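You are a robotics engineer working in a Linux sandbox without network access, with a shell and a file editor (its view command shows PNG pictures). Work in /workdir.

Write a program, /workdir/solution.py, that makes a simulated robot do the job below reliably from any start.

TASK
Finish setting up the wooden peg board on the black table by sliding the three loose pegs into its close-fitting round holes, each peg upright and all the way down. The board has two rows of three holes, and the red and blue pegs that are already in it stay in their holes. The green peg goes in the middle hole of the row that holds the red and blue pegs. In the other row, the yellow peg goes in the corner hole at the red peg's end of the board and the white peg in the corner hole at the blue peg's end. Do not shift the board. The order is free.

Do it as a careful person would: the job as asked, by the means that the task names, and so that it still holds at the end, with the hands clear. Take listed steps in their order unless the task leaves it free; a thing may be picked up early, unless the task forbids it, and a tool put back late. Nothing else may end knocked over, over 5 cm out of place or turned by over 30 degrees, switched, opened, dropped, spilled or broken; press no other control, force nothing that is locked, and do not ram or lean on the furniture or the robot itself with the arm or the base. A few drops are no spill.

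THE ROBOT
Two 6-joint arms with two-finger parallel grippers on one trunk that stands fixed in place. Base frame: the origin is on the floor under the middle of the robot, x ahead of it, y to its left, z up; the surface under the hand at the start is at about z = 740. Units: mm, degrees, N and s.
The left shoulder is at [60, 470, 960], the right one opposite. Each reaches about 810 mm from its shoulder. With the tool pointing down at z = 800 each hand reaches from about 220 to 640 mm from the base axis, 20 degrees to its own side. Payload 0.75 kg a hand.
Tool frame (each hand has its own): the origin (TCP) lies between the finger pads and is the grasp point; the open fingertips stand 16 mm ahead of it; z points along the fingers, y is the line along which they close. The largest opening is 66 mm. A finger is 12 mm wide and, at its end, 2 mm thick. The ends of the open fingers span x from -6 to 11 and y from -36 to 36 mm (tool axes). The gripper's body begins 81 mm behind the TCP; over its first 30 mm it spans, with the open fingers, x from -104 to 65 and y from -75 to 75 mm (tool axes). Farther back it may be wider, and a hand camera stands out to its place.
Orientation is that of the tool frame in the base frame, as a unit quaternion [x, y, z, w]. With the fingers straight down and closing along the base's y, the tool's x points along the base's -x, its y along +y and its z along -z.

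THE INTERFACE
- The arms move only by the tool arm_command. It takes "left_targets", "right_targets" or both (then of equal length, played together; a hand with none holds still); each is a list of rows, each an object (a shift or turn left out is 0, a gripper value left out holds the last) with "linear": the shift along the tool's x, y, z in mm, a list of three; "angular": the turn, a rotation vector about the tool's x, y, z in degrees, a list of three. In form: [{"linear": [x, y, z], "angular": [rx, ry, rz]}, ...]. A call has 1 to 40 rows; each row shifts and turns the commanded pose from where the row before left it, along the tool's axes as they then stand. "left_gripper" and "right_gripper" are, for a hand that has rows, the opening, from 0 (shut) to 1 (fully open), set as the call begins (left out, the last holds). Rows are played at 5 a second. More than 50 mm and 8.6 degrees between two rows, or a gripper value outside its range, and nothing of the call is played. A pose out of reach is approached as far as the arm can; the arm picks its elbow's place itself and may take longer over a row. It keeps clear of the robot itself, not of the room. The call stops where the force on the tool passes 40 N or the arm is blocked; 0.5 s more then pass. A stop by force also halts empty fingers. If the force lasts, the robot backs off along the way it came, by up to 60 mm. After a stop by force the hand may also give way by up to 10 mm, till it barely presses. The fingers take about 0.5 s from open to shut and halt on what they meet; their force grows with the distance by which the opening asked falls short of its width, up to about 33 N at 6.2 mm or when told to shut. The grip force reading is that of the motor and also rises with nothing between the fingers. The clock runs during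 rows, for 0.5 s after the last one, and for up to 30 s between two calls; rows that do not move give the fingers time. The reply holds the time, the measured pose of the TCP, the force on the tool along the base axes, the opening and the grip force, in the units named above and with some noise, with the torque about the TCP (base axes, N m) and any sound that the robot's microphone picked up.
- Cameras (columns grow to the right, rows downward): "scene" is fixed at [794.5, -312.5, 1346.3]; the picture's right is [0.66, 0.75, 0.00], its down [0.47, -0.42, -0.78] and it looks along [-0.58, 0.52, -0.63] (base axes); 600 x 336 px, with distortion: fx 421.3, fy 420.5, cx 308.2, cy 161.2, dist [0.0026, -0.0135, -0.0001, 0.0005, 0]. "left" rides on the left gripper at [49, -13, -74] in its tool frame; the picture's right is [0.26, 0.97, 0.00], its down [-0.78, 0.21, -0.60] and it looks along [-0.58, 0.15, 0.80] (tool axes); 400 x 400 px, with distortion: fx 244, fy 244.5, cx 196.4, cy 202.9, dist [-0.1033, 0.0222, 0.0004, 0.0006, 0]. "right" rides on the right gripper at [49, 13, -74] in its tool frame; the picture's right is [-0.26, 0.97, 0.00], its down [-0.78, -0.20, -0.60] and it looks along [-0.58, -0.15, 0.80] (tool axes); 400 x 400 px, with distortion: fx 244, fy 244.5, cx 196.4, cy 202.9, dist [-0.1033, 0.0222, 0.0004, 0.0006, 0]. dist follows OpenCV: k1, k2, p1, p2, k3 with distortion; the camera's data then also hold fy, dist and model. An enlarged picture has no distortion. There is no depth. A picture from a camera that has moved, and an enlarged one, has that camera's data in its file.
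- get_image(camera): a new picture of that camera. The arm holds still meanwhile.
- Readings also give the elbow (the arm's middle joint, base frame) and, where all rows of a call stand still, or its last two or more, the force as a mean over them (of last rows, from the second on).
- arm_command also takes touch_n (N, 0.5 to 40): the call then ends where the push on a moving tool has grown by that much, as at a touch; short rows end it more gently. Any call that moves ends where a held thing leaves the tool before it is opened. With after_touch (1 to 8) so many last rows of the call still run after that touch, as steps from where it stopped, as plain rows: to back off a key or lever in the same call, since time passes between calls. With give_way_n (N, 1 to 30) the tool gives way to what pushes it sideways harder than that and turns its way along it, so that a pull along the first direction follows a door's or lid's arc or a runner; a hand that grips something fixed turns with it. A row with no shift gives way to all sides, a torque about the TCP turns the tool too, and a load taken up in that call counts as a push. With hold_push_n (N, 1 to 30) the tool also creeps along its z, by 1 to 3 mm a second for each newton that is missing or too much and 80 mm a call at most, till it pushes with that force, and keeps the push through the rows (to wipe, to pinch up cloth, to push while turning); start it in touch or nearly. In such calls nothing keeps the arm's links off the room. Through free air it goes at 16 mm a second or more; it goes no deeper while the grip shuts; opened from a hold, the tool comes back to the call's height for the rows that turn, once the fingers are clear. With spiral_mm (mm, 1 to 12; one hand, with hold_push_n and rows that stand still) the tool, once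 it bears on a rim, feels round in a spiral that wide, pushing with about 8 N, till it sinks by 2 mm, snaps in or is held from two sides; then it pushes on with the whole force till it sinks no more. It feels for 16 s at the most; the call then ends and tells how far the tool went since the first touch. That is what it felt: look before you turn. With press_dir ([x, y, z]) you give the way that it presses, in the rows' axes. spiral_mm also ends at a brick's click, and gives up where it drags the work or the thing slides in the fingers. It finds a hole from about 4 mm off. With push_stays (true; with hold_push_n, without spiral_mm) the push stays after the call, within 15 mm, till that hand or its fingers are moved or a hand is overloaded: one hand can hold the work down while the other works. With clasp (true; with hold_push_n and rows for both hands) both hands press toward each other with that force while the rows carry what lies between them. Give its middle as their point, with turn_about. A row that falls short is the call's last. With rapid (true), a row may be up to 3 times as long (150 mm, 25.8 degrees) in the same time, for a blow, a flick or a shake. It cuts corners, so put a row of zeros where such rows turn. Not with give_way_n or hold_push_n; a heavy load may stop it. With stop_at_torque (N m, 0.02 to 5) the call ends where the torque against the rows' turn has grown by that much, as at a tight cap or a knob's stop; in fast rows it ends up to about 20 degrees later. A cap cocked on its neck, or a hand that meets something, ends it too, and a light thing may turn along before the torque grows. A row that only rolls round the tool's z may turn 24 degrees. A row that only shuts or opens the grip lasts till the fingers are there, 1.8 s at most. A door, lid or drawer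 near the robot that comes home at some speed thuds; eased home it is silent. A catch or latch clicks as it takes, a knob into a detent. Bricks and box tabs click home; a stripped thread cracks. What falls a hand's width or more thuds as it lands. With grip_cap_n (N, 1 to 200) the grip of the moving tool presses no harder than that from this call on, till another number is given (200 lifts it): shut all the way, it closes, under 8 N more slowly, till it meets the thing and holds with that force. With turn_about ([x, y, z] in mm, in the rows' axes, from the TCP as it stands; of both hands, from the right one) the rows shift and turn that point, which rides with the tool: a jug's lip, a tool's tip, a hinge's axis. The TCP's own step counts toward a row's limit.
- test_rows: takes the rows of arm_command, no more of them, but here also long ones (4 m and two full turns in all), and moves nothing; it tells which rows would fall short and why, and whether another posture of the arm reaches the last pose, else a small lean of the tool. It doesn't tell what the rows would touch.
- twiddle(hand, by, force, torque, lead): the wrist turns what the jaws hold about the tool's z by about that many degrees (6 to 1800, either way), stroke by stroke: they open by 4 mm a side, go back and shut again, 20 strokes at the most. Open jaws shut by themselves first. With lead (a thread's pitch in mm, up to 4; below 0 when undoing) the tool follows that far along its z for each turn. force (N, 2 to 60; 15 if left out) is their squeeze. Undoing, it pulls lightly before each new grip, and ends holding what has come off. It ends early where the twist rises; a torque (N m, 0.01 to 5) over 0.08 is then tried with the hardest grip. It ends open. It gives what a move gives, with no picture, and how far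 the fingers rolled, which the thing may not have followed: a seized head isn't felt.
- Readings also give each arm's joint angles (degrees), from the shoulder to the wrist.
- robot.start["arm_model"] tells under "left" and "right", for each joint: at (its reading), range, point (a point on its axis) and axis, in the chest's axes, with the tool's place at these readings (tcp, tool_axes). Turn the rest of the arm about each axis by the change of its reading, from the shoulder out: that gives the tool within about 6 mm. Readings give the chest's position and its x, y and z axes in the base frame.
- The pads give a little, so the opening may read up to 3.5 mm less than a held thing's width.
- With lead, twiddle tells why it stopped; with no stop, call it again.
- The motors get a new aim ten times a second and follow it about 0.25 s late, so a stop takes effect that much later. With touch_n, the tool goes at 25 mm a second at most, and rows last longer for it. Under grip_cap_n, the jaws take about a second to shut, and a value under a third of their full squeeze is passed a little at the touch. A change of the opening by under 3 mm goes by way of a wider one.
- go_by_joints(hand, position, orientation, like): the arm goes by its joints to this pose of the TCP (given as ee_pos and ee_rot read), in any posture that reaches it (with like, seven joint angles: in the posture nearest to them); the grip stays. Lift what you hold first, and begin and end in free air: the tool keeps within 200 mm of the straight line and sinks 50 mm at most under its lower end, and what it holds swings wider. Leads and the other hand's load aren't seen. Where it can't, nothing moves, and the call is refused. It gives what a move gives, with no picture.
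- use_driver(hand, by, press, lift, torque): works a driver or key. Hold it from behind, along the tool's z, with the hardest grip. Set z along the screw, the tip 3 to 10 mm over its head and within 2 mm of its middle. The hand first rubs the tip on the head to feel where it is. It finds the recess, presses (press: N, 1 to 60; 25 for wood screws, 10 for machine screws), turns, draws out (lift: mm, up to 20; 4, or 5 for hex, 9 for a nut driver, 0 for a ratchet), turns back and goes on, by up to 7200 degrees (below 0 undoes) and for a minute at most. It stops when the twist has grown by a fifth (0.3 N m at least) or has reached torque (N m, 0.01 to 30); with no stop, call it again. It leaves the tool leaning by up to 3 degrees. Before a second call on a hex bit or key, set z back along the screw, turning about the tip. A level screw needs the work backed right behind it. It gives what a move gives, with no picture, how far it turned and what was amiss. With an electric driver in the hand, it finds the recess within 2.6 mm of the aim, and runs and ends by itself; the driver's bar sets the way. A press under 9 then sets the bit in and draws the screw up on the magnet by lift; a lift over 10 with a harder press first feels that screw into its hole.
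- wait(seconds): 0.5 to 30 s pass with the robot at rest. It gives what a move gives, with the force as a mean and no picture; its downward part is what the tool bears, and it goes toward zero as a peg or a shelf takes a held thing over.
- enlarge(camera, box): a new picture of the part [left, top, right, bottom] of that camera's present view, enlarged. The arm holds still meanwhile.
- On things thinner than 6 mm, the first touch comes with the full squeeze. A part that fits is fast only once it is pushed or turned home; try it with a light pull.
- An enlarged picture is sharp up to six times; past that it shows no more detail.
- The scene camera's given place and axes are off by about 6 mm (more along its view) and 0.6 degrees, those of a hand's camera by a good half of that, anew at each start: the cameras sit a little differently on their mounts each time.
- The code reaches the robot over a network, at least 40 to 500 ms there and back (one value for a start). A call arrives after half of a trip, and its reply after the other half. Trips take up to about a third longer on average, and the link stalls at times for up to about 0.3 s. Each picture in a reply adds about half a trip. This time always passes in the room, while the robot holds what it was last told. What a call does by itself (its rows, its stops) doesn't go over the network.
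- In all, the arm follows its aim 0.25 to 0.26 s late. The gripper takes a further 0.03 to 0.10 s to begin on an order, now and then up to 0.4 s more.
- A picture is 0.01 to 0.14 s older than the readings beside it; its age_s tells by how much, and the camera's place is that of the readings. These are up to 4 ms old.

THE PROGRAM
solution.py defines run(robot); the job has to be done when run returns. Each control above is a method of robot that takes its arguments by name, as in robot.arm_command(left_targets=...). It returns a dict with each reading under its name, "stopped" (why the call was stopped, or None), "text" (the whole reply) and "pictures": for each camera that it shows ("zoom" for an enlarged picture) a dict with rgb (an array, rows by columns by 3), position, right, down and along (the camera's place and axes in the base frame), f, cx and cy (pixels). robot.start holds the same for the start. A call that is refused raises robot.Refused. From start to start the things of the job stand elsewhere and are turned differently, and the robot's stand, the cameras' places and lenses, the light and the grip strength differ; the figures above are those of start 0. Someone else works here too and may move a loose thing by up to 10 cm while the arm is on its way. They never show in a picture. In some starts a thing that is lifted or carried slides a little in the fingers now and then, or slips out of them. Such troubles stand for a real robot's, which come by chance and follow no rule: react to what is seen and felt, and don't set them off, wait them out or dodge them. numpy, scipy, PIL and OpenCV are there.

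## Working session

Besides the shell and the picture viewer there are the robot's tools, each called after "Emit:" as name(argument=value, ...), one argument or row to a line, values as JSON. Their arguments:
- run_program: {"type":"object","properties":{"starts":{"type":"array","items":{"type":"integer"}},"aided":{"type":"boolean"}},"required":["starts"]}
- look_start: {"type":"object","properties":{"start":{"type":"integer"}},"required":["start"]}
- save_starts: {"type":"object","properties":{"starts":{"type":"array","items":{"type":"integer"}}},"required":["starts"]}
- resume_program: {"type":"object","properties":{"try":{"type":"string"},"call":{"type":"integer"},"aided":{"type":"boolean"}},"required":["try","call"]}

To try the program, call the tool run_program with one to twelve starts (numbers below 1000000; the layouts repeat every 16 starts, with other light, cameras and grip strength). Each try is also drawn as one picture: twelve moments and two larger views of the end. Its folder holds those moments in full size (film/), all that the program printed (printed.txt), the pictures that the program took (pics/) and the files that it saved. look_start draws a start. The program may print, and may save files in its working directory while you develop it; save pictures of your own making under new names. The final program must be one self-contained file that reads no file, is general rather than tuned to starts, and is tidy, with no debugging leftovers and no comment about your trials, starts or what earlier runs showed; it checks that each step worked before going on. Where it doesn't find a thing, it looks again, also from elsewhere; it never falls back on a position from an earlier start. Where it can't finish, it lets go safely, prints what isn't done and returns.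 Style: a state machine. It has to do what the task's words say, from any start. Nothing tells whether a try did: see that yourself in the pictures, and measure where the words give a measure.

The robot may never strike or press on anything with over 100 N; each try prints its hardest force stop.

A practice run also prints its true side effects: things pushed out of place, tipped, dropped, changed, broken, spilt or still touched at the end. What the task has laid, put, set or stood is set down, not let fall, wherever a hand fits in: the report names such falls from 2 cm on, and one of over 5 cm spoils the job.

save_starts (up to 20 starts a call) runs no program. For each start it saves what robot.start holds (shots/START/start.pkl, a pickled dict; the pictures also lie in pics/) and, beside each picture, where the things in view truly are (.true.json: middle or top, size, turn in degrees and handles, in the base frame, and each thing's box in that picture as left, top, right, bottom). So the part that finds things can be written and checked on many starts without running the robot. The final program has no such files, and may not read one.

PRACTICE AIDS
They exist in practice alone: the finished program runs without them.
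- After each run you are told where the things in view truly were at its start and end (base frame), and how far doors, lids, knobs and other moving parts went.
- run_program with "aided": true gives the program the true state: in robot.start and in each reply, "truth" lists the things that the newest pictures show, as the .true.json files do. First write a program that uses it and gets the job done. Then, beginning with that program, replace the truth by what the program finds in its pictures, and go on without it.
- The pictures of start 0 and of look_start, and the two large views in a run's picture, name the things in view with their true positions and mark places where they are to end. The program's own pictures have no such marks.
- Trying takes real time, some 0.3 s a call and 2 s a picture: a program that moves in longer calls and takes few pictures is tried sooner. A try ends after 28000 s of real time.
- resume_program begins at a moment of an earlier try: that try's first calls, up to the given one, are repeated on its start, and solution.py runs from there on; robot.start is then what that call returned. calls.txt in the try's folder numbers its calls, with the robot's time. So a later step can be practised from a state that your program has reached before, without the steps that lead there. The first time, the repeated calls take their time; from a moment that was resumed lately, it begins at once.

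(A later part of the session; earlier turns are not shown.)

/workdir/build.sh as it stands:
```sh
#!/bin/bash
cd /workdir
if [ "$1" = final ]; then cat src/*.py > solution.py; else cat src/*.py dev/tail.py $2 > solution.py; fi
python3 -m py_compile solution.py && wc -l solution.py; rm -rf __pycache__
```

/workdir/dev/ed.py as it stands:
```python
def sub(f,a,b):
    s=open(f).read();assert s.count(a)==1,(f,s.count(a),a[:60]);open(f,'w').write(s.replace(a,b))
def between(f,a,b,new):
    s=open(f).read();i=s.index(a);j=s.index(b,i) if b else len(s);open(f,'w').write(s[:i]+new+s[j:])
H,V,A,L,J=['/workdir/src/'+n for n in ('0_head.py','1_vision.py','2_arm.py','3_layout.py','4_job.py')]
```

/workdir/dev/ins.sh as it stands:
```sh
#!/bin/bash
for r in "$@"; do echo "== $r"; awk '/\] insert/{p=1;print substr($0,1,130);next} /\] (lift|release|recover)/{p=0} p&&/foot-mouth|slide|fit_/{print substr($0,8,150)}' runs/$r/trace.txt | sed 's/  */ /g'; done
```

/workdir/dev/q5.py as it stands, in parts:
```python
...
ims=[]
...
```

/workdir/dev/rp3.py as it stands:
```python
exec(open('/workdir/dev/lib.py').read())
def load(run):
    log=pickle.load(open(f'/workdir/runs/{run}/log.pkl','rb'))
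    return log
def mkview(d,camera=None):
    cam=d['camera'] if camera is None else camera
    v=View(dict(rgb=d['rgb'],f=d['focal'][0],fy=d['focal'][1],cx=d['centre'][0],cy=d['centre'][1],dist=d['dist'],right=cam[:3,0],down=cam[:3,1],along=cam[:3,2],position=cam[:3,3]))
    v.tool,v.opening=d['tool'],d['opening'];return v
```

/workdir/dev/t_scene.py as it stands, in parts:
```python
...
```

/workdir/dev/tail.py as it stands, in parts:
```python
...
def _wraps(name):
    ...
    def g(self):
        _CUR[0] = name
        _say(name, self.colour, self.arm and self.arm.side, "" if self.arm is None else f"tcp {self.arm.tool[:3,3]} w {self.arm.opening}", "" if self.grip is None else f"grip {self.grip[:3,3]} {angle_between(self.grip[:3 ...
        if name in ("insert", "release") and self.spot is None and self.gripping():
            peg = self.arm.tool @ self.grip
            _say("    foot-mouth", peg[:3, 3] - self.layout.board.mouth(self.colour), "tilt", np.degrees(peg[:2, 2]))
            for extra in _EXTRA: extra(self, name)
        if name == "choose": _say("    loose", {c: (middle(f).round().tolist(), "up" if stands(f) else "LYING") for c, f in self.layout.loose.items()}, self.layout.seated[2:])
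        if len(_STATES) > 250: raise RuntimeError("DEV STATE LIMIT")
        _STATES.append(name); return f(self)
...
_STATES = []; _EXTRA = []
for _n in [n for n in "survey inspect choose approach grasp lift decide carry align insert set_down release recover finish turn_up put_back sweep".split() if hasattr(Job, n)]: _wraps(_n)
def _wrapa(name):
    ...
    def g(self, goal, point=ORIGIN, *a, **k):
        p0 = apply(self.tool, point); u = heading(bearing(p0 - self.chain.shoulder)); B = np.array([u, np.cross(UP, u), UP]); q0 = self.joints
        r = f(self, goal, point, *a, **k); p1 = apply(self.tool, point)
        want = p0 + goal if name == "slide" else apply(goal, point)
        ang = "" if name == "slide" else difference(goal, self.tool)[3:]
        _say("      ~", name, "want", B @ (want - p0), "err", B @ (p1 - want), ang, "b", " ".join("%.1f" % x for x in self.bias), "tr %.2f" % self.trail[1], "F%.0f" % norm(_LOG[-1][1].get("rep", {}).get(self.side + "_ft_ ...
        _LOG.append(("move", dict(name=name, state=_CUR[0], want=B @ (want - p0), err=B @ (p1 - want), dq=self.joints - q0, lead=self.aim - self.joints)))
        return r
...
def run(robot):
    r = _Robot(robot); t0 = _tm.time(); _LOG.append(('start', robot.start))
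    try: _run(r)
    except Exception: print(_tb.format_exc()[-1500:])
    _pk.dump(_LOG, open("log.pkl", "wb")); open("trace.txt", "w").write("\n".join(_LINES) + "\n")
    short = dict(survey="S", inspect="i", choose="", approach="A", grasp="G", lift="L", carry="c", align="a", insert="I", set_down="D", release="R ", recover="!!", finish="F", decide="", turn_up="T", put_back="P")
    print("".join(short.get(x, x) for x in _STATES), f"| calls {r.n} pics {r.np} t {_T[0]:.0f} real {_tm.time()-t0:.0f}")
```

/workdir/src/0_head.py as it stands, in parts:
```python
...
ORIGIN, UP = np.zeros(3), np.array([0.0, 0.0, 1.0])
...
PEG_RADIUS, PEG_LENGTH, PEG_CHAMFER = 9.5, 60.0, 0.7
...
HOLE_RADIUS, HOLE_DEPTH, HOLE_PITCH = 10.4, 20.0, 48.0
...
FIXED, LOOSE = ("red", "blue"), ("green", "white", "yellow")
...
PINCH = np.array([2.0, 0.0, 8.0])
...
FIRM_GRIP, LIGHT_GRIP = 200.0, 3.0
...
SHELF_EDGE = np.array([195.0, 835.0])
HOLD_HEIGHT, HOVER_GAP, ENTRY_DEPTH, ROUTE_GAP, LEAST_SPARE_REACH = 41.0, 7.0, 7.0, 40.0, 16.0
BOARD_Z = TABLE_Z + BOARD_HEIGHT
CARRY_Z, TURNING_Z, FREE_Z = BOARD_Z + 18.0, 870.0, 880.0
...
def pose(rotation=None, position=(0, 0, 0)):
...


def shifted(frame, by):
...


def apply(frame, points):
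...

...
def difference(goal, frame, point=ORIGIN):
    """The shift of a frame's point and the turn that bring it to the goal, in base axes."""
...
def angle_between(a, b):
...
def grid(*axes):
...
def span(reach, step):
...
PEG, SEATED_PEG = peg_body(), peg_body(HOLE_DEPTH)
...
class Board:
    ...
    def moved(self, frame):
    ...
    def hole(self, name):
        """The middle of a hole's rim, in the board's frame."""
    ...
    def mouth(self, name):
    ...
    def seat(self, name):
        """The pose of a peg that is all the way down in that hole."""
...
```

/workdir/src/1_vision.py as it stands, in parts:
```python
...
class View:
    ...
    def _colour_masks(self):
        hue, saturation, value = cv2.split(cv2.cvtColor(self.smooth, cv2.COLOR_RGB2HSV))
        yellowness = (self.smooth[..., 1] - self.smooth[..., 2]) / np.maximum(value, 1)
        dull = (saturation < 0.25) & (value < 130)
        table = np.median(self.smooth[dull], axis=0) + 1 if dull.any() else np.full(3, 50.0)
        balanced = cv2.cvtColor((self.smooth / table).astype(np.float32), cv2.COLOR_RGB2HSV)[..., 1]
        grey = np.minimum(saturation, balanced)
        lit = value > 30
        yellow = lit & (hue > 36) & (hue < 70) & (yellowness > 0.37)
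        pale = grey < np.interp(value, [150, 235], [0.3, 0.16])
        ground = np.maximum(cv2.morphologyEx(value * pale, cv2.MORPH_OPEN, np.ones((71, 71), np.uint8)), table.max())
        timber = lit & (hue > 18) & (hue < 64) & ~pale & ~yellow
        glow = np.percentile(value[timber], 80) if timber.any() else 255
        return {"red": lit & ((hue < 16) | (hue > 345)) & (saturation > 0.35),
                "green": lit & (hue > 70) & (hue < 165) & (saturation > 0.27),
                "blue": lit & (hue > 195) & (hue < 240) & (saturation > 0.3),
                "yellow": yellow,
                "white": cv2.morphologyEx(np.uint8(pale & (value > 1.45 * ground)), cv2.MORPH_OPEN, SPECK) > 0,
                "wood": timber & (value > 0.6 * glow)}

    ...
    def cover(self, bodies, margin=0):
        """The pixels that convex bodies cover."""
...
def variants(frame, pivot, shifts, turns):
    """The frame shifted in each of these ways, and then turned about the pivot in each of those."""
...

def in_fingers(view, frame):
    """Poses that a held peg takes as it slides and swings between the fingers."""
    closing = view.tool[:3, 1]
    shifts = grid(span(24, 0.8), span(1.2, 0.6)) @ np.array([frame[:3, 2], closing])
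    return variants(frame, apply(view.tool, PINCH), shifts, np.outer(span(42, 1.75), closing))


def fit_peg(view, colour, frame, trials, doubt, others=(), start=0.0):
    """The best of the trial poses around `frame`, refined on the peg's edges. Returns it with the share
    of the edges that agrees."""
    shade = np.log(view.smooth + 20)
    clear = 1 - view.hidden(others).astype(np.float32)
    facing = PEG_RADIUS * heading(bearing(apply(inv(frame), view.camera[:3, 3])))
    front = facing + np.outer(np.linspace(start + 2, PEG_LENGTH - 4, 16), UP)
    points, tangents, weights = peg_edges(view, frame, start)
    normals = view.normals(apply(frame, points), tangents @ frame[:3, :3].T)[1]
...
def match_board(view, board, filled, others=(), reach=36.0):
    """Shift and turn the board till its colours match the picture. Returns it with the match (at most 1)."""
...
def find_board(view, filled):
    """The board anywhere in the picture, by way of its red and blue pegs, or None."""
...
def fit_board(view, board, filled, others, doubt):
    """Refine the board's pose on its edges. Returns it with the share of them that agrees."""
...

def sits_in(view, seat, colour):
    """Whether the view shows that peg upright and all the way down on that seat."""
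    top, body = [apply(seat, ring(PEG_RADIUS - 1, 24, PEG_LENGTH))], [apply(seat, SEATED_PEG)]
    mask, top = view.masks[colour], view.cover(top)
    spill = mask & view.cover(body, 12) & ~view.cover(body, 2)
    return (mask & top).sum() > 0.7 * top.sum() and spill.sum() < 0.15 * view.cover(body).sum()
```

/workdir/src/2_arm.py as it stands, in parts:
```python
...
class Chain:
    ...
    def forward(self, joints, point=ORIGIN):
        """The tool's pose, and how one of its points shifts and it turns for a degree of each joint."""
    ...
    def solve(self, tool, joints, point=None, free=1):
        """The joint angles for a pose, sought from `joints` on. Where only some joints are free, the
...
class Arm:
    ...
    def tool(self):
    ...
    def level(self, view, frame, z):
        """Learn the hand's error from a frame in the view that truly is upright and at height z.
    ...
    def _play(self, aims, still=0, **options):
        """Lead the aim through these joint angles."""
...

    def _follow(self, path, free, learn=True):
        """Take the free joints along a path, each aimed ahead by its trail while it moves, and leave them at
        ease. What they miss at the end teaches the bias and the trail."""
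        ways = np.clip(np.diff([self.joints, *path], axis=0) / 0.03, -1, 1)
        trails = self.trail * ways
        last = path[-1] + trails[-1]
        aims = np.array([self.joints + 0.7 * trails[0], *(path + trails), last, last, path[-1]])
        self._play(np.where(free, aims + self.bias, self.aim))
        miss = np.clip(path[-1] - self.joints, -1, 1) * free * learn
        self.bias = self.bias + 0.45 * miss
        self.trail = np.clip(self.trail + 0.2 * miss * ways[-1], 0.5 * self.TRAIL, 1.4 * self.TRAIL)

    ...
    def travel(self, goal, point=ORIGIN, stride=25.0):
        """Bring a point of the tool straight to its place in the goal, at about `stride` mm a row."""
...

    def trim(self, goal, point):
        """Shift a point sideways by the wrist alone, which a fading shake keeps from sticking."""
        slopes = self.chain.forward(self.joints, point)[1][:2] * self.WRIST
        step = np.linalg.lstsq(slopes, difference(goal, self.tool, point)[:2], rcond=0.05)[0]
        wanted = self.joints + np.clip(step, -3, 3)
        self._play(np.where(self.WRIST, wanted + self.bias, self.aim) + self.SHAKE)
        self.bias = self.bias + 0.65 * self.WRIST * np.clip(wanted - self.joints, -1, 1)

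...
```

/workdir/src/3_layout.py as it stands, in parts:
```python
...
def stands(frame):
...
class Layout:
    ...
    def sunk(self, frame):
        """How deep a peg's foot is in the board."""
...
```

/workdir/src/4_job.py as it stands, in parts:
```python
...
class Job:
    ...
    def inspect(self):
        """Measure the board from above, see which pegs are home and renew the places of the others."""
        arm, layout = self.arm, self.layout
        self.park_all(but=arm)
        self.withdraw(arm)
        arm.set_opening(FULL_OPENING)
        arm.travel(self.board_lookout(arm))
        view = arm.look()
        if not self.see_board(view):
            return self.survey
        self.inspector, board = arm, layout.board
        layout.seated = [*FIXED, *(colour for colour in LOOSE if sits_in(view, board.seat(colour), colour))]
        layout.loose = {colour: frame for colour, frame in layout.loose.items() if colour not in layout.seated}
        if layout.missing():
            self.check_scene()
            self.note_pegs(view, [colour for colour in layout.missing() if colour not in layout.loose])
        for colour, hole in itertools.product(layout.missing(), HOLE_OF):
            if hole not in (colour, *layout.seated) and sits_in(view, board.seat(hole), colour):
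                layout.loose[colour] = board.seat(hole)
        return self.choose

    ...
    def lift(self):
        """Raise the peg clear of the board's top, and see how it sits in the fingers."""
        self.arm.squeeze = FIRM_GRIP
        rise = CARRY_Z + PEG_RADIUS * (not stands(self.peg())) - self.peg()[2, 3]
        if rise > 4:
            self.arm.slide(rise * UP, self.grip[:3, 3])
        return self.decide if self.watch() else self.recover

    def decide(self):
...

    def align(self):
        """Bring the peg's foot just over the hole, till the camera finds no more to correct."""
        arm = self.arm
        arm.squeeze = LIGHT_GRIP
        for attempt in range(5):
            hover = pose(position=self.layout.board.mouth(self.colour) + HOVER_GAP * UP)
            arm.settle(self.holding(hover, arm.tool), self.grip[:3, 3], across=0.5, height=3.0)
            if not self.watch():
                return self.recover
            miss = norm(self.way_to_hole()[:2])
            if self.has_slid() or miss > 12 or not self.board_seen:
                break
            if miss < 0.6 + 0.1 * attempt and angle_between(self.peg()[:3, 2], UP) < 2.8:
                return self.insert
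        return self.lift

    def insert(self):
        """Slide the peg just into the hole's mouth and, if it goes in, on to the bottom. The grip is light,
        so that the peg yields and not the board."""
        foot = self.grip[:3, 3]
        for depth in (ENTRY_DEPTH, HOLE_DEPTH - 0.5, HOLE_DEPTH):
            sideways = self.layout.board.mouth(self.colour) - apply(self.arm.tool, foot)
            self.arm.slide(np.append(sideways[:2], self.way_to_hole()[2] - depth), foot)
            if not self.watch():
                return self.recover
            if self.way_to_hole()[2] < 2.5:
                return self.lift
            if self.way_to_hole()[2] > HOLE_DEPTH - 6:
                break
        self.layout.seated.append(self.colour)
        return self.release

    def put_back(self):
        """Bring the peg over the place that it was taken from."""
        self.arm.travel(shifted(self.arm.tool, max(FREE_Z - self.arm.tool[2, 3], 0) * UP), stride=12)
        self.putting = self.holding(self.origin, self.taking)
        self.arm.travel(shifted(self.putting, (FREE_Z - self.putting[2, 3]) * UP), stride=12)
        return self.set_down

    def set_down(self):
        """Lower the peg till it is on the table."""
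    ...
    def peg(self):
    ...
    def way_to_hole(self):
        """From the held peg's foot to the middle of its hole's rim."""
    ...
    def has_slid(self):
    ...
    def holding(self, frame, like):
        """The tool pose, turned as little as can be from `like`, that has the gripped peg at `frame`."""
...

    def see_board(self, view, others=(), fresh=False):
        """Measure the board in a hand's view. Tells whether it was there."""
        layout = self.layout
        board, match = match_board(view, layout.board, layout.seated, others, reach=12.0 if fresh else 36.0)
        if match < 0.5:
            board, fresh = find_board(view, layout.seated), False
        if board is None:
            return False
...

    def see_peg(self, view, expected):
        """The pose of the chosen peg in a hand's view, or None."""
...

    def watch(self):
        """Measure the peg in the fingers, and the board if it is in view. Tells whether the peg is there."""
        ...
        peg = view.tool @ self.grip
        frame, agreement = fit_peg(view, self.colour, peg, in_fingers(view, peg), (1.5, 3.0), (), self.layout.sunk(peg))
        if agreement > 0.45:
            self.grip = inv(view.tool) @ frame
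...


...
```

View /workdir/dev/b.png

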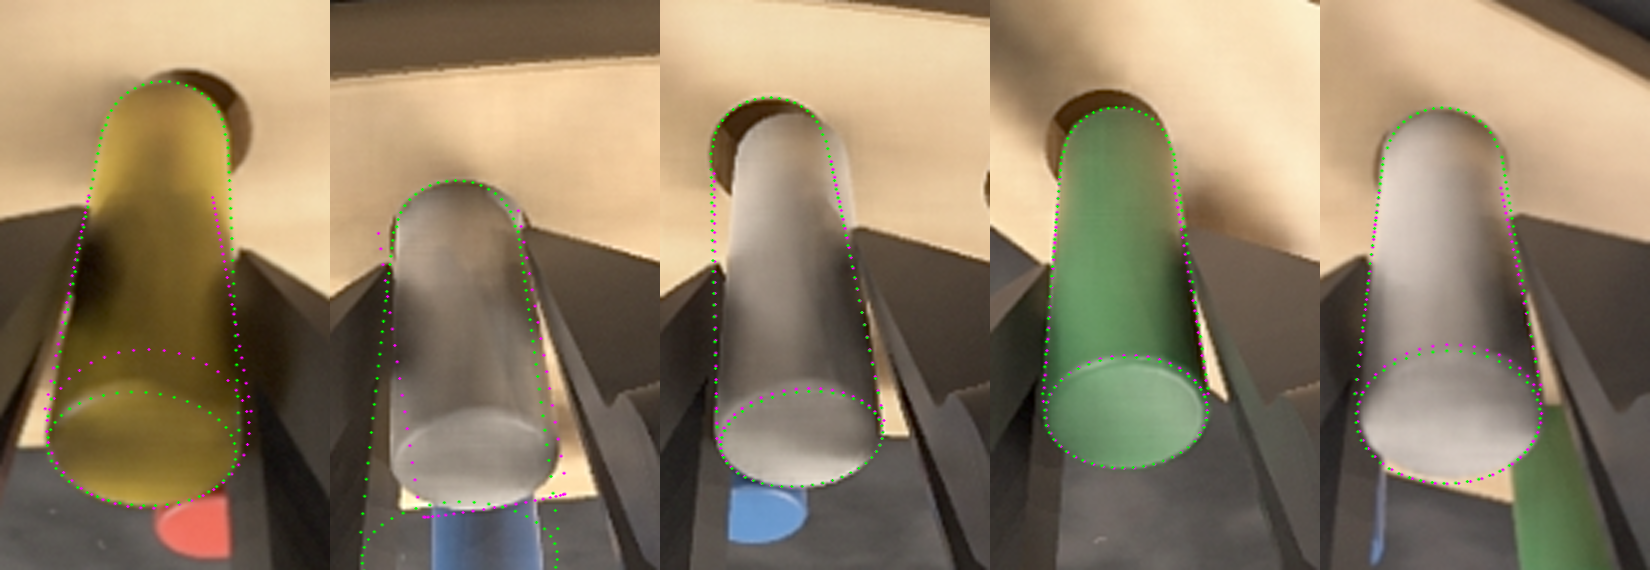

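```bash
cd /workdir; cat > /tmp/e.py <<'EOF'
exec(open('/workdir/dev/ed.py').read())
between(V,'def sits_in(',None,'''def sits_in(view, seat, colour, put_there=False):
    """Whether the view shows that peg on that seat. A peg that was put there only has to show its colour."""
    mask, body = view.masks[colour], [apply(seat, SEATED_PEG)]
    shape, rim = view.cover(body), view.cover(body, 12) & ~view.cover(body, 2)
    share, spill = (mask[part].sum() / max(shape.sum(), 1) for part in (shape, rim))
    return share > 0.35 if put_there else share > 0.55 and spill < 0.15
''')
sub(V,'''        timber = lit & (hue > 18) & (hue < 64) & ~pale & ~yellow
''','''        warm = lit & (hue > 18) & (hue < 64) & ~yellow
        timber = warm & (~pale | (value > 200) & (saturation > 0.13))
''')
between(V,'def in_fingers','def fit_peg','''def in_fingers(view, frame, slip, swing):
    """Poses that a held peg takes as it slips and swings between the fingers."""
    closing = view.tool[:3, 1]
    shifts = grid(span(slip, 0.8), span(1.2, 0.6)) @ np.array([frame[:3, 2], closing])
    return variants(frame, apply(view.tool, PINCH), shifts, np.outer(span(swing, 1.75), closing))


''')
sub(J,'''        layout.seated = [*FIXED, *(colour for colour in LOOSE if sits_in(view, board.seat(colour), colour))]
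''','''        home = [colour for colour in LOOSE if sits_in(view, board.seat(colour), colour, colour in layout.seated)]
        layout.seated = [*FIXED, *home]
''')
between(J,'    def see_board(','    def see_peg','''    def board_guesses(self, view, others, fresh):
        """Where the board may be in a hand's view, and how far that may be off."""
        layout = self.layout
        if fresh:
            yield layout.board, (2.0, 0.5)
        board, match = match_board(view, layout.board, layout.seated, others, reach=12.0 if fresh else 36.0)
        if match > 0.4:
            yield board, (6.0, 3.0)
        board = find_board(view, layout.seated)
        if board is not None:
            yield board, (6.0, 3.0)

    def see_board(self, view, others=(), fresh=False):
        """Measure the board in a hand's view. Tells whether it was there."""
        best, best_agreement = None, 0.65
        for guess, doubt in self.board_guesses(view, others, fresh):
            board, agreement = fit_board(view, guess, self.layout.seated, others, doubt)
            if agreement > best_agreement and angle_between(board.frame[:3, 2], UP) < 10:
                best, best_agreement = board, agreement
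            if best_agreement > 0.82:
                break
        if best is not None:
            self.layout.board = best.moved(self.arm.level(view, best.frame, BOARD_Z))
        return best is not None

''')
sub(J,'''        frame, agreement = fit_peg(view, self.colour, peg, in_fingers(view, peg), (1.5, 3.0), (), self.layout.sunk(peg))
''','''        cases = ((in_fingers(view, peg, 1.6, 3.5), self.layout.sunk(peg)), (in_fingers(view, peg, 24, 42), 0.0))
        fits = [fit_peg(view, self.colour, peg, trials, (1.5, 3.0), (), sunk) for trials, sunk in cases]
        frame, agreement = max(fits, key=lambda fit: fit[1])
''')
# arm: slanted settling and the shoulder-only dip
between(A,'    def trim(self',None,'''    def arc(self, point):
        """How far a point goes sideways while the shoulder alone raises it by 1 mm."""
        slope = self.chain.forward(self.joints, point)[1][:3, 1]
        return slope[:2] / slope[2]

    def trim(self, shift, point, slant):
        """Shift a point sideways by the wrist alone, which a fading shake keeps from sticking."""
        slopes = self.chain.forward(self.joints, point)[1] * self.WRIST
        step = np.linalg.lstsq(slopes[:2] - np.outer(slant, slopes[2]), shift, rcond=0.05)[0]
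        wanted = self.joints + np.clip(step, -3, 3)
        self._play(np.where(self.WRIST, wanted + self.bias, self.aim) + self.SHAKE)
        self.bias = self.bias + 0.65 * self.WRIST * np.clip(wanted - self.joints, -1, 1)

    def settle(self, goal, point, across, height, slant=(0, 0)):
        """Correct the pose till the point is that near to the line through its place, upright or slanted."""
        for _ in range(8):
            error = difference(goal, self.tool, point)
            sideways = error[:2] - error[2] * np.array(slant)
            if norm(sideways) > 6 or abs(error[2]) > height or norm(error[3:] * [1, 1, 0.5]) > 2:
                self.travel(goal, point, stride=8)
            elif norm(sideways) > across:
                self.trim(sideways, point, slant)
            else:
                break

    def slide(self, shift, point, free=SHOULDER | WRIST):
        """Move a point nearly straight up or down at a steady pace, with few joints. Returns how far it went."""
        here, before = self.chain.forward(self.joints)[0], apply(self.tool, point)
        steps = np.linspace(ORIGIN, shift, int(norm(shift) / 5.5) + 2)[1:]
        path = np.array([self.chain.solve(shifted(here, step), self.joints, point, free) for step in steps])
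        self._follow(path, free, learn=shift[2] > 0)
        return norm(apply(self.tool, point) - before)

    def dip(self, drop, point):
        """Lower a point by the shoulder alone: however that joint lags, the point stays on its arc."""
        return self.slide(-drop * np.append(self.arc(point), 1), point, self.SHOULDER)
''')
between(J,'    def align(self):','    def put_back','''    def align(self):
        """Bring the peg's foot on to the shoulder's arc into the hole, till the camera finds no more to correct.
        From here on the grip is light, so that the peg yields and not the board."""
        arm = self.arm
        arm.squeeze = LIGHT_GRIP
        for attempt in range(5):
            arc = arm.arc(self.grip[:3, 3])
            hover = self.layout.board.mouth(self.colour) + np.append((HOVER_GAP + CROSSING_DEPTH) * arc, HOVER_GAP)
            arm.settle(self.holding(pose(position=hover), arm.tool), self.grip[:3, 3], 0.5, 3.5, arc)
            if not self.watch():
                return self.recover
            way = self.way_to_hole()
            miss = norm(way[:2] - (way[2] - CROSSING_DEPTH) * arc)
            if self.has_slid() or miss > 12 or not self.board_seen:
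                break
            if miss < 0.6 + 0.1 * attempt and angle_between(self.peg()[:3, 2], UP) < 2.8:
                return self.enter
        return self.lift

    def enter(self):
        """Dip the peg's foot into the hole, and see whether it went in or stands on the rim."""
        for _ in range(3):
            if self.way_to_hole()[2] < ENTRY_DEPTH - 2.5:
                self.arm.dip(ENTRY_DEPTH - self.way_to_hole()[2], self.grip[:3, 3])
        self.planned_grip = self.grip
        if not self.watch():
            return self.recover
        return self.insert if self.way_to_hole()[2] > 2.5 else self.lift

    def insert(self):
        """Slide the peg down to the bottom of its hole."""
        foot = self.planned_grip[:3, 3]
        for _ in range(3):
            sideways = self.layout.board.mouth(self.colour) - apply(self.arm.tool, foot)
            self.arm.slide(np.append(sideways[:2], self.way_to_hole()[2] - HOLE_DEPTH), foot)
            if not self.watch():
                return self.recover
            if self.way_to_hole()[2] < 2.5:
                return self.lift
            if self.way_to_hole()[2] > HOLE_DEPTH - 6:
                self.layout.seated.append(self.colour)
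                break
        return self.release

''')
sub(J,'''        self.arm.squeeze = FIRM_GRIP
        rise = CARRY_Z + PEG_RADIUS * (not stands(self.peg())) - self.peg()[2, 3]
        if rise > 4:
            self.arm.slide(rise * UP, self.grip[:3, 3])
''','''        rise = CARRY_Z + PEG_RADIUS * (not stands(self.peg())) - self.peg()[2, 3]
        if rise > 4:
            self.arm.slide(rise * UP, self.grip[:3, 3])
        self.arm.squeeze = FIRM_GRIP
''')
sub(H,'HOLD_HEIGHT, HOVER_GAP, ENTRY_DEPTH, ROUTE_GAP, LEAST_SPARE_REACH = 41.0, 7.0, 7.0, 40.0, 16.0','HOLD_HEIGHT, ROUTE_GAP, LEAST_SPARE_REACH = 41.0, 40.0, 16.0\nHOVER_GAP, CROSSING_DEPTH, ENTRY_DEPTH = 7.5, 0.7, 7.0')
T='/workdir/dev/tail.py'
sub(T,'carry align insert','carry align enter insert')
sub(T,'insert="I"','enter="e", insert="I"')
sub(T,'if name in ("insert", "release")','if name in ("enter", "insert", "release")')
sub(T,'want = p0 + goal if name == "slide" else apply(goal, point)','want = p0 + goal if name == "slide" else p0 + np.append(goal, 0) if name == "trim" else apply(goal, point)')
sub(T,'ang = "" if name == "slide" else','ang = "" if name != "travel" else')
EOF
python3 /tmp/e.py; sed -i 's/\\] insert/\\] enter/' dev/ins.sh; cat > dev/q9.py <<'EOF'
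exec(open('/workdir/dev/rp3.py').read())
for r in sys.argv[1:]:
    log=load(r);done=set()
    for e in [e for k,e in log if k=='fit_peg' and e['state'] in('insert','enter')]:
        i=e['view']
        if i in done: continue
        done.add(i)
        v=mkview(log[int(i)][1],e['camera']);c,fr=e['args'][:2];st=e['args'][5];o=f'{r[4:]} {i} {c:6} pred {766-fr[2,3]:.1f} old {766-e["res"][0][2,3]:.1f}/{e["res"][1]:.2f}'
        for a,b,s in ((1.6,3.5,st),(24,42,0.0)):
            f,ag=fit_peg(v,c,fr,in_fingers(v,fr,a,b),(1.5,3.0),(),s);o+=f' | {766-f[2,3]:.1f}/{ag:.2f}'
        print(o)
EOF
python3 dev/q9.py 012_start6 012_start3; python3 dev/t_scene.py 2>&1 | tail -5
```

```text
start6 88 green  pred 3.3 old 1.1/0.76 | 1.2/0.73 | 0.5/0.76
start6 118 green  pred 1.9 old 1.2/0.71 | 1.2/0.71 | 1.2/0.71
start6 146 green  pred 1.2 old 1.0/0.78 | 1.0/0.78 | 1.0/0.78
start6 194 green  pred 0.5 old 0.4/0.69 | 0.4/0.69 | 0.4/0.69
start6 222 green  pred 5.3 old 4.7/0.87 | 4.7/0.87 | 5.0/0.66
start6 228 green  pred 15.0 old 14.8/0.84 | 14.8/0.84 | 13.6/0.58
start6 294 white  pred 4.1 old 0.2/0.46 | 3.8/0.51 | 0.1/0.52
start6 318 white  pred 3.2 old -0.1/0.85 | 1.0/0.24 | 0.2/0.51
start6 342 white  pred 7.5 old 7.6/0.86 | 7.6/0.86 | 7.0/0.57
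start6 348 white  pred 19.8 old 13.2/0.36 | 20.0/0.80 | 5.5/0.33
start6 428 yellow pred 3.9 old -2.2/0.38 | 1.0/0.67 | 0.8/0.72
start6 434 yellow pred 17.7 old 0.9/0.72 | 15.9/0.19 | 0.7/0.76
start6 561 yellow pred 6.1 old 5.9/0.80 | 5.9/0.80 | 5.8/0.63
start6 567 yellow pred 19.4 old 19.3/0.78 | 19.3/0.78 | 17.5/0.33
start3 76 green  pred 7.6 old 7.9/0.78 | 7.9/0.78 | 7.4/0.58
start3 82 green  pred 19.6 old 19.6/0.78 | 19.6/0.78 | 16.7/0.50
start3 179 white  pred 6.7 old 5.7/0.66 | 6.0/0.63 | 5.7/0.56
start3 185 white  pred 16.7 old 18.0/0.86 | 18.0/0.90 | 10.6/0.48
start3 312 yellow pred 6.5 old 6.5/0.73 | 6.5/0.73 | 6.6/0.67
start3 318 yellow pred 17.2 old 17.3/0.73 | 17.3/0.73 | 15.4/0.62
29 m0.87 | g 0.93 e3 up o0 | w 0.90 e4 up o6 | y 0.93 e2 up o0
31 m0.89 | g 0.92 e5 up o0 | w 0.71 e6 up o4 | y 0.88 e2 up o0
32 m0.89 | g 0.87 e1 up o0 | w 0.90 e1 up o5 | y 0.71 e6 up o0
33 m0.89 | g 0.80 e5 up o0 | w 0.88 e5 up o3 | y 0.95 e0 up o0
35 m0.88 | g 0.80 e9 up o0 | w 0.91 e0 up o8 | y 0.87 e5 up o0
```

```bash
cd /workdir; cat > /tmp/e.py <<'EOF'
exec(open('/workdir/dev/ed.py').read())
sub(A,'def _follow(self, path, free, learn=True):','def _follow(self, path, free):')
sub(A,' * free * learn',' * free')
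sub(A,', learn=shift[2] > 0)',')')
EOF
python3 /tmp/e.py; ./build.sh dev; python3 dev/t_scene.py 2>&1 | awk '{print}' | cut -c1-80 | grep -v "up o[0-9]* | w .* up o[0-9]* | y .* up o" | head
```

```text
1427 solution.py
12 m0.89 | g 0.75 e3 up o0 | white NONE | y 0.90 e1 up o0
```

Emit:
run_program(
  starts=[6,7,8,9],
)

```text
start 6: the program ran to its end; ended at 212 s after 117 calls; force stops 0; side effects: none; picture: runs/013_start6/film.png
truly, at the start (base frame, mm): wooden peg middle [338.0, -146.0, 770.0], turned -150.0 degrees; back middle hole top [304.0, 45.0, 746.0], turned -90.0 degrees; wooden peg middle [300.0, 175.0, 770.0], turned -90.0 degrees; front left hole top [256.0, 93.0, 746.0], turned -90.0 degrees; wooden peg middle [257.0, -199.0, 770.0], turned 9.0 degrees; front right hole top [256.0, -3.0, 746.0], turned -90.0 degrees; wooden peg middle [304.0, 93.0, 776.0], turned -90.0 degrees; wooden peg middle [304.0, -3.0, 776.0], turned -90.0 degrees; peg board middle [280.0, 45.0, 753.0], turned -90.0 degrees; foam ball middle [576.0, -451.0, 772.0], turned -87.0 degrees; tumbler middle [545.0, 80.0, 786.0], turned -90.0 degrees; second target rod middle [652.0, -446.0, 774.0], turned to 0.0 degrees (shut 0.0, open 8.0); lid middle [680.0, 80.0, 900.0], turned -60.0 degrees
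truly, at the end (base frame, mm): wooden peg middle [304.0, 45.0, 776.0], turned -135.0 degrees; back middle hole top [304.0, 45.0, 746.0], turned -90.0 degrees; wooden peg middle [256.0, 93.0, 776.0], turned -135.0 degrees; front left hole top [256.0, 93.0, 746.0], turned -90.0 degrees; wooden peg middle [256.0, -3.0, 776.0], turned -11.0 degrees; front right hole top [256.0, -3.0, 746.0], turned -90.0 degrees; foam ball middle [576.0, -451.0, 772.0], turned -87.0 degrees; spare ball middle [640.0, 443.0, 775.0], turned -90.0 degrees; second target rod middle [652.0, -446.0, 774.0], turned to 0.0 degrees (shut 0.0, open 8.0); foam ball middle [608.0, -642.0, 773.0], turned -75.0 degrees; wooden peg middle [304.0, 93.0, 776.0], turned -90.0 degrees; fifth target rod middle [667.0, -627.0, 774.0], turned to 0.0 degrees (shut 0.0, open 8.0); ball tray middle [700.0, 480.0, 757.0], turned -88.0 degrees
truly, parts that move: second target rod turns from 0 (shut) to 8 (open) degrees: 0 at the start, 0 to 0 on the way, 0 at the end; fifth target rod turns from 0 (shut) to 8 (open) degrees: 0 at the start, 0 to 0 on the way, 0 at the end
SiAGLcaeLcaeIR iAGLcaeIR iiAGLcaeIR iF | calls 117 pics 45 t 212 real 176

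start 7: the program ran to its end; ended at 246 s after 128 calls; force stops 0; side effects: none; picture: runs/013_start7/film.png
truly, at the start (base frame, mm): wooden peg middle [408.0, -194.0, 770.0], turned -33.0 degrees; back middle hole top [354.0, 40.0, 746.0], turned -90.0 degrees; wooden peg middle [350.0, 170.0, 770.0], turned -90.0 degrees; front left hole top [306.0, 88.0, 746.0], turned -90.0 degrees; wooden peg middle [289.0, -81.0, 770.0], turned 70.0 degrees; front right hole top [306.0, -8.0, 746.0], turned -90.0 degrees; wooden peg middle [354.0, 88.0, 776.0], turned -90.0 degrees; wooden peg middle [354.0, -8.0, 776.0], turned -90.0 degrees; peg board middle [330.0, 40.0, 753.0], turned -90.0 degrees; tumbler middle [595.0, 30.0, 786.0], turned -90.0 degrees; spare ball middle [690.0, 393.0, 775.0], turned -90.0 degrees; travel mug middle [730.0, 30.0, 816.0], turned -60.0 degrees; spare ball middle [684.0, 466.0, 775.0], turned -90.0 degrees
truly, at the end (base frame, mm): wooden peg middle [355.0, 40.0, 776.0], turned -6.0 degrees; back middle hole top [354.0, 40.0, 746.0], turned -90.0 degrees; wooden peg middle [307.0, 89.0, 776.0], turned -94.0 degrees; front left hole top [306.0, 88.0, 746.0], turned -90.0 degrees; wooden peg middle [306.0, -8.0, 776.0], turned 70.0 degrees; front right hole top [306.0, -8.0, 746.0], turned -90.0 degrees; foam ball middle [626.0, -501.0, 772.0], turned -87.0 degrees; spare ball middle [684.0, 466.0, 775.0], turned -90.0 degrees; wooden peg middle [354.0, 88.0, 776.0], turned -90.0 degrees; spare ball middle [690.0, 393.0, 775.0], turned -90.0 degrees; second target rod middle [702.0, -496.0, 774.0], turned to 0.0 degrees (shut 0.0, open 8.0)
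truly, parts that move: second target rod turns from 0 (shut) to 8 (open) degrees: 0 at the start, 0 to 0 on the way, 0 at the end
SiAGLcaeIR iAGLcaeIR iiAAGLcaeIR iF | calls 128 pics 44 t 246 real 194

start 8: the program ran to its end; ended at 258 s after 124 calls; force stops 0; side effects: none; picture: runs/013_start8/film.png
truly, at the start (base frame, mm): wooden peg middle [479.0, 35.0, 770.0], turned -105.0 degrees; back middle hole top [354.0, 169.0, 746.0], turned -90.0 degrees; wooden peg middle [350.0, 299.0, 770.0], turned -90.0 degrees; front left hole top [306.0, 217.0, 746.0], turned -90.0 degrees; wooden peg middle [305.0, 48.0, 770.0], turned 89.0 degrees; front right hole top [306.0, 121.0, 746.0], turned -90.0 degrees; wooden peg middle [354.0, 217.0, 776.0], turned -90.0 degrees; wooden peg middle [354.0, 121.0, 776.0], turned -90.0 degrees; peg board middle [330.0, 169.0, 753.0], turned -90.0 degrees; spare ball middle [690.0, 493.0, 775.0], turned -90.0 degrees; spare ball middle [684.0, 566.0, 775.0], turned -90.0 degrees; tumbler middle [595.0, 130.0, 786.0], turned -90.0 degrees; lid middle [730.0, 130.0, 900.0], turned -60.0 degrees; spare ball middle [753.0, 563.0, 775.0], turned -90.0 degrees; ball tray middle [750.0, 530.0, 757.0], turned -88.0 degrees; travel mug middle [730.0, 130.0, 816.0], turned -60.0 degrees
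truly, at the end (base frame, mm): wooden peg middle [351.0, 174.0, 789.0], turned -96.0 degrees; back middle hole top [354.0, 169.0, 746.0], turned -90.0 degrees; wooden peg middle [306.0, 217.0, 776.0], turned -107.0 degrees; front left hole top [306.0, 217.0, 746.0], turned -90.0 degrees; wooden peg middle [306.0, 121.0, 776.0], turned 94.0 degrees; front right hole top [306.0, 121.0, 746.0], turned -90.0 degrees; wooden peg middle [354.0, 217.0, 776.0], turned -90.0 degrees; peg board middle [330.0, 169.0, 753.0], turned -90.0 degrees; foam ball middle [626.0, -401.0, 772.0], turned -87.0 degrees; wooden peg middle [354.0, 121.0, 776.0], turned -90.0 degrees; foam ball middle [658.0, -592.0, 773.0], turned -75.0 degrees; spare ball middle [690.0, 493.0, 775.0], turned -90.0 degrees; second target rod middle [702.0, -396.0, 774.0], turned to 0.0 degrees (shut 0.0, open 8.0)
truly, parts that move: second target rod turns from 0 (shut) to 8 (open) degrees: 0 at the start, 0 to 0 on the way, 0 at the end
SiAGLcaeIR iAGLcaeIR iAGLcaeLcaeIR iF | calls 124 pics 41 t 258 real 205

start 9: the program ran to its end; ended at 244 s after 123 calls; force stops 0; side effects: none; picture: runs/013_start9/film.png
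truly, at the start (base frame, mm): wooden peg middle [459.0, -62.0, 770.0], turned -177.0 degrees; back middle hole top [354.0, 38.0, 746.0], turned -90.0 degrees; wooden peg middle [350.0, 168.0, 770.0], turned -90.0 degrees; front left hole top [306.0, 86.0, 746.0], turned -90.0 degrees; wooden peg middle [326.0, -206.0, 770.0], turned -60.0 degrees; front right hole top [306.0, -10.0, 746.0], turned -90.0 degrees; wooden peg middle [354.0, 86.0, 776.0], turned -90.0 degrees; wooden peg middle [354.0, -10.0, 776.0], turned -90.0 degrees; peg board middle [330.0, 38.0, 753.0], turned -90.0 degrees; tumbler middle [595.0, 80.0, 786.0], turned -90.0 degrees; lid middle [730.0, 80.0, 900.0], turned -60.0 degrees; travel mug middle [730.0, 80.0, 816.0], turned -60.0 degrees
truly, at the end (base frame, mm): wooden peg middle [354.0, 38.0, 776.0], turned -155.0 degrees; back middle hole top [354.0, 38.0, 746.0], turned -90.0 degrees; wooden peg middle [306.0, 86.0, 776.0], turned -101.0 degrees; front left hole top [306.0, 86.0, 746.0], turned -90.0 degrees; wooden peg middle [306.0, -10.0, 776.0], turned -58.0 degrees; front right hole top [306.0, -10.0, 746.0], turned -90.0 degrees; foam ball middle [626.0, -451.0, 772.0], turned -87.0 degrees; wooden peg middle [354.0, 86.0, 776.0], turned -90.0 degrees; second target rod middle [702.0, -446.0, 774.0], turned to 0.0 degrees (shut 0.0, open 8.0); foam ball middle [658.0, -642.0, 773.0], turned -75.0 degrees
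truly, parts that move: second target rod turns from 0 (shut) to 8 (open) degrees: 0 at the start, 0 to 0 on the way, 0 at the end
SiAGLcaeIR iAGLcaeLcaeIR iiAGLcaeIR iF | calls 123 pics 44 t 244 real 196
```

```bash
cd /workdir; dev/ins.sh 013_start8 013_start6 013_start7 013_start9| grep -v fit_board | cut -c1-100 | grep -v "^rt\|insert" | head -90; python3 dev/q5.py 013_start8
```

```text
== 013_start8
[68] enter green left tcp [358. 155.2 826.8] w 18.1 grip [10.5 -0.1 49.3] 9.1
 foot-mouth [ 3. -4. 10.5] tilt [ 0.3 -0.2]
 ~ slide want [ -7.4 -0. -17.5] err [0.5 1.2 2.5] b 0.1 -0.5 0.2 1.1 -0.1 -0.6 tr 1.07 F7
 ~ slide want [-1.2 -0. -2.5] err [ 0.7 -0.9 1.1] b 0.1 -0.5 0.2 1.1 -0.1 -0.6 tr 1.10 F2
 fit_peg v93 green [355.7 160.6 762.8] d[ 4.1 -1.7 2.7] ax[-1.4 0.6] ag 0.62
 fit_peg v93 green [352.8 161.8 763.6] d[ 1.2 -0.5 3.6] ax[ 1. -0.1] ag 0.53
 foot-mouth [ 1.8 -0.6 -3. ] tilt [-1.3 0.7]
 ~ slide want [ 2.4 0.9 -17. ] err [-2. -0.3 -2.2] b 0.1 -0.6 0.2 1.1 -0.2 -0.6 tr 1.05 F1
 fit_peg v100 green [358.7 159.3 745.2] d[ 2.3 -1.4 1.7] ax[-3.4 4. ] ag 0.11
 fit_peg v100 green [355.7 162. 760.8] d[-0.6 1.3 17.3] ax[ 1.3 -0.2] ag 0.25
[147] enter white left tcp [307. 107.9 826.1] w 18.4 grip [10. -0. 49.9] 10.3
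 foot-mouth [ 2.3 -3.7 9.3] tilt [-0.2 -0.1]
 ~ slide want [ -6.8 -0. -16.3] err [-0. -0.2 -0.2] b 0.1 -1.0 0.2 1.2 -0.0 -0.5 tr 1.05 F6
 fit_peg v186 white [304.3 112.5 758.9] d[ 1.1 -1.1 0.2] ax[-0.7 -0.1] ag 0.87
 fit_peg v186 white [306.2 111.4 758.6] d[ 3. -2.2 -0.1] ax[-2.4 0.9] ag 0.72
 foot-mouth [-1. 0.5 -6.7] tilt [-0.7 0. ]
 ~ slide want [ 2.5 0.9 -13.3] err [-0.4 -0. 0.4] b 0.1 -1.0 0.2 1.1 -0.1 -0.5 tr 1.05 F3
 fit_peg v193 white [304.9 112.7 746.2] d[-1.5 1.5 0.1] ax[ 1.3 -1.9] ag 0.92
 fit_peg v193 white [310.6 106.7 748.9] d[ 4.3 -4.5 2.8] ax[-7.5 6.4] ag 0.49
[206] enter yellow left tcp [310.1 205.8 824.2] w 18.4 grip [10.1 0.4 49.4] 10.3
 foot-mouth [ 3. -2.9 7.8] tilt [0.8 0.2]
 ~ slide want [ -7.5 -0.1 -14.8] err [ 1.3 -0.7 2.3] b -0.1 -0.7 0.4 1.2 0.1 -0.9 tr 0.96 F1
 fit_peg v268 yellow [305.1 208.1 763.5] d[ 1. -1.5 2.1] ax[1.8 1.1] ag 0.81
 fit_peg v268 yellow [305.5 207.9 764.1] d[ 1.4 -1.6 2.8] ax[0.6 1.7] ag 0.67
[237] enter yellow left tcp [307.7 206.1 819.8] w 18.5 grip [ 6.7 0.4 47.9] 7.5
 foot-mouth [ 2.3 -2.5 5.4] tilt [0.4 0.6]
 ~ slide want [ -6.4 -0. -12.4] err [-1.1 0.2 -0.2] b -0.1 -0.9 0.4 1.0 0.5 -1.0 tr 0.93 F4
 fit_peg v308 yellow [305.8 209.1 757.3] d[ 2.7 -2.5 -1.2] ax[-1.8 2.6] ag 0.71
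 fit_peg v308 yellow [307.5 208.4 758.2] d[ 4.3 -3.2 -0.4] ax[-4.2 3.8] ag 0.70
 foot-mouth [-0.6 0. -7.1] tilt [-1.4 2.5]
 ~ slide want [ 4. 0.7 -12.9] err [-0.3 0.4 -0.5] b -0.1 -1.0 0.4 1.0 0.4 -1.0 tr 0.90 F5
 fit_peg v315 yellow [307.3 208.6 747.5] d[-1.1 1.6 2. ] ax[0.1 0.2] ag 0.77
 fit_peg v315 yellow [311.1 206.7 752.1] d[ 2.6 -0.3 6.6] ax[-5.1 4.5] ag 0.38
== 013_start6
[59] enter green right tcp [299.6 55. 823.2] w 18.5 grip [ 9.7 -0.9 49.6] 10.1
 foot-mouth [0.6 2.2 6.7] tilt [0.5 0. ]
 ~ slide want [ -4.3 0.1 -13.7] err [2.9 0.1 6.6] b 0.1 -0.3 -0.2 0.5 -0.2 -0.1 tr 0.94 F7
 ~ slide want [-2.2 0. -6.6] err [ 1.1 -0.8 2.5] b 0.1 -0.2 -0.2 0.5 -0.2 -0.1 tr 0.95 F6
 ~ slide want [-0.9 0. -2.5] err [ 0.9 -0. 0.6] b 0.1 -0.2 -0.2 0.5 -0.2 -0.1 tr 0.96 F12
 fit_peg v88 green [299.8 55.8 760.6] d[1.6 3.1 0.9] ax[-0.7 -3.2] ag 0.37
 fit_peg v88 green [298.7 55.1 765.1] d[0.5 2.4 5.4] ax[ 0.2 -3.6] ag 0.75
[84] enter green right tcp [298.6 54.9 818.8] w 18.2 grip [ 6.3 -1.2 46.2] 7.4
 foot-mouth [1.2 1.8 6.2] tilt [0.3 0.5]
 ~ slide want [ -4.2 0.1 -13.2] err [-0.6 -0.6 -2.6] b 0.0 -0.9 0.3 0.5 -0.1 -0.1 tr 1.07 F19
 fit_peg v129 green [298.7 52.4 755.6] d[ 1.8 2.2 -0.6] ax[-1.5 -1.9] ag 0.71
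 fit_peg v129 green [299.4 54.6 757.1] d[2.4 4.3 0.8] ax[-3. -5.5] ag 0.68
 foot-mouth [ 1.6 -1. -10.2] tilt [-1.4 -1.9]
 ~ slide want [ 3. 1.1 -9.8] err [ 1.9 -0.8 4.2] b 0.0 -0.7 0.3 0.6 0.1 -0.1 tr 1.17 F15
 fit_peg v136 green [299.6 54.2 751.9] d[-0.9 -2.8 1.5] ax[-0.6 1.3] ag 0.85
 fit_peg v136 green [300.6 55.9 752.6] d[ 0.1 -1.1 2.2] ax[-2.3 -1.4] ag 0.64
[132] enter white right tcp [247.2 5.8 825.1] w 18.5 grip [ 9.8 0.1 50.1] 11.7
 foot-mouth [0.6 2.5 8. ] tilt [-0. 0.2]
 ~ slide want [ -5.4 -0.3 -15. ] err [1.5 0.2 0.7] b 0.1 -0.4 -0.1 0.5 -0.3 -0.3 tr 0.89 F3
 fit_peg v209 white [246.8 2.3 760.1] d[-0.1 0.3 0.1] ax[0.3 1.1] ag 0.83
 fit_peg v209 white [248.2 2.3 760.4] d[1.2 0.2 0.4] ax[-1.8 1.2] ag 0.77
 foot-mouth [-0.8 -1. -5.9] tilt [0.3 1.2]
 ~ slide want [ 1.4 -0.1 -14.1] err [ 0.4 -0.5 0. ] b 0.1 -0.4 -0.1 0.5 -0.2 -0.3 tr 0.91 F9
 fit_peg v216 white [247.4 2.7 746.1] d[-0.4 -0.9 -0. ] ax[1.1 2.2] ag 0.82
 fit_peg v216 white [248.1 3.5 762.1] d[ 0.3 -0.1 16. ] ax[0.6 0.9] ag 0.43
[192] enter yellow left tcp [257.1 91.8 826.8] w 18.4 grip [11.6 0.4 53.8] 12.5
 foot-mouth [ 1.6 -3.1 5.8] tilt [-0.2 -0.6]
 ~ slide want [ -5.8 -0.2 -12.8] err [1.2 0.4 2.1] b 0.0 -0.1 -0.1 0.0 -0.2 0.2 tr 0.95 F1
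 fit_peg v296 yellow [255.5 94.5 761.2] d[ 0.6 -1.1 0.3] ax[-0.3 0.1] ag 0.75
 fit_peg v296 yellow [255.6 94.6 761.4] d[ 0.7 -1. 0.4] ax[-0.6 0.2] ag 0.71
 foot-mouth [ 0.6 -0.1 -4.9] tilt [-0.4 -0.2]
 ~ slide want [ 0.8 -0.5 -15.1] err [ 0.7 0.9 -0.4] b 0.0 -0.1 -0.1 0.0 0.0 0.2 tr 0.96 F1
 fit_peg v303 yellow [256.3 94.1 745.7] d[-0.6 0.8 0.2] ax[ 0.5 -1.1] ag 0.79
 fit_peg v303 yellow [257.9 87.8 747. ] d[ 1. -5.5 1.6] ax[-1.5 7.4] ag 0.50
== 013_start7
[70] enter green right tcp [350.7 48.8 825.2] w 18.2 grip [11.5 -0. 48.1] 15.2
 foot-mouth [1.5 2.3 9.7] tilt [0.4 0.9]
 ~ slide want [ -5.2 -0.1 -16.7] err [1.4 0.6 5.1] b 0.1 -0.3 -0.4 0.4 -0.2 -0.1 tr 1.16 F4
 ~ slide want [-1.7 -0. -5.1] err [1.6 0.1 3. ] b 0.1 -0.1 -0.4 0.4 -0.2 -0.1 tr 1.22 F9
 ~ slide want [-1. -0. -3.] err [-2.3 0.2 -5.6] b 0.1 -0.4 -0.4 0.4 -0.2 -0.1 tr 1.08 F2
 fit_peg v104 green [350. 46.7 755.7] d[2. 4.4 2.7] ax[-1.5 -3.2] ag 0.87
 fit_peg v104 green [353.3 49.2 757.2] d[5.3 7. 4.2] ax[-6.2 -7.4] ag 0.67
 foot-mouth [-0.6 0.8 -9.9] tilt [-1.5 -3.3]
 ~ slide want [ 4.4 -0.5 -10.1] err [-1.3 0.2 -1.7] b 0.1 -0.4 -0.4 0.4 -0.0 -0.1 tr 1.09 F17
 fit_peg v111 green [350.8 47.9 745.9] d[-0.7 -1.2 2.2] ax[-0.8 -1.4] ag 0.85
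 fit_peg v111 green [352.6 48.8 759.1] d[ 1.1 -0.3 15.5] ax[-3.6 -5.2] ag 0.38
[130] enter white right tcp [304.5 0.6 825.9] w 18.5 grip [ 9.4 -0.3 51.6] 10.8
 foot-mouth [1.5 2.1 7.5] tilt [0.1 0.6]
 ~ slide want [ -5.1 -0.1 -14.5] err [ 0.5 0.5 -0.1] b -0.0 -0.6 -0.1 0.6 -0.2 -0.2 tr 1.15 F12
 fit_peg v188 white [304.8 -0.7 758.3] d[ 2.2 3.6 -0.4] ax[-1.1 -2.2] ag 0.84
 fit_peg v188 white [306.3 0.5 758.9] d[3.7 4.8 0.1] ax[-3.1 -3.9] ag 0.71
 foot-mouth [ 1.4 1.9 -6.6] tilt [-0.7 -2. ]
 ~ slide want [ 1.9 0.1 -13.4] err [0.6 0.5 0.2] b -0.0 -0.6 -0.1 0.5 -0.2 -0.2 tr 1.15 F6
 fit_peg v195 white [304.3 -1.2 746.3] d[-0.7 -2.3 0.1] ax[0.4 0.9] ag 0.78
 fit_peg v195 white [307.8 3. 748.2] d[2.7 2. 2. ] ax[-3.4 -5.5] ag 0.33
013_start8 12 [] 
013_start8 111 ['green']  | green 0.51 0.01
013_start8 204 ['green', 'white']  | green 0.52 0.02 | white 1.00 0.00
013_start8 326 ['green', 'white', 'yellow']  | green 0.49 0.03 | white 1.00 0.00 | yellow 1.00 0.00
```

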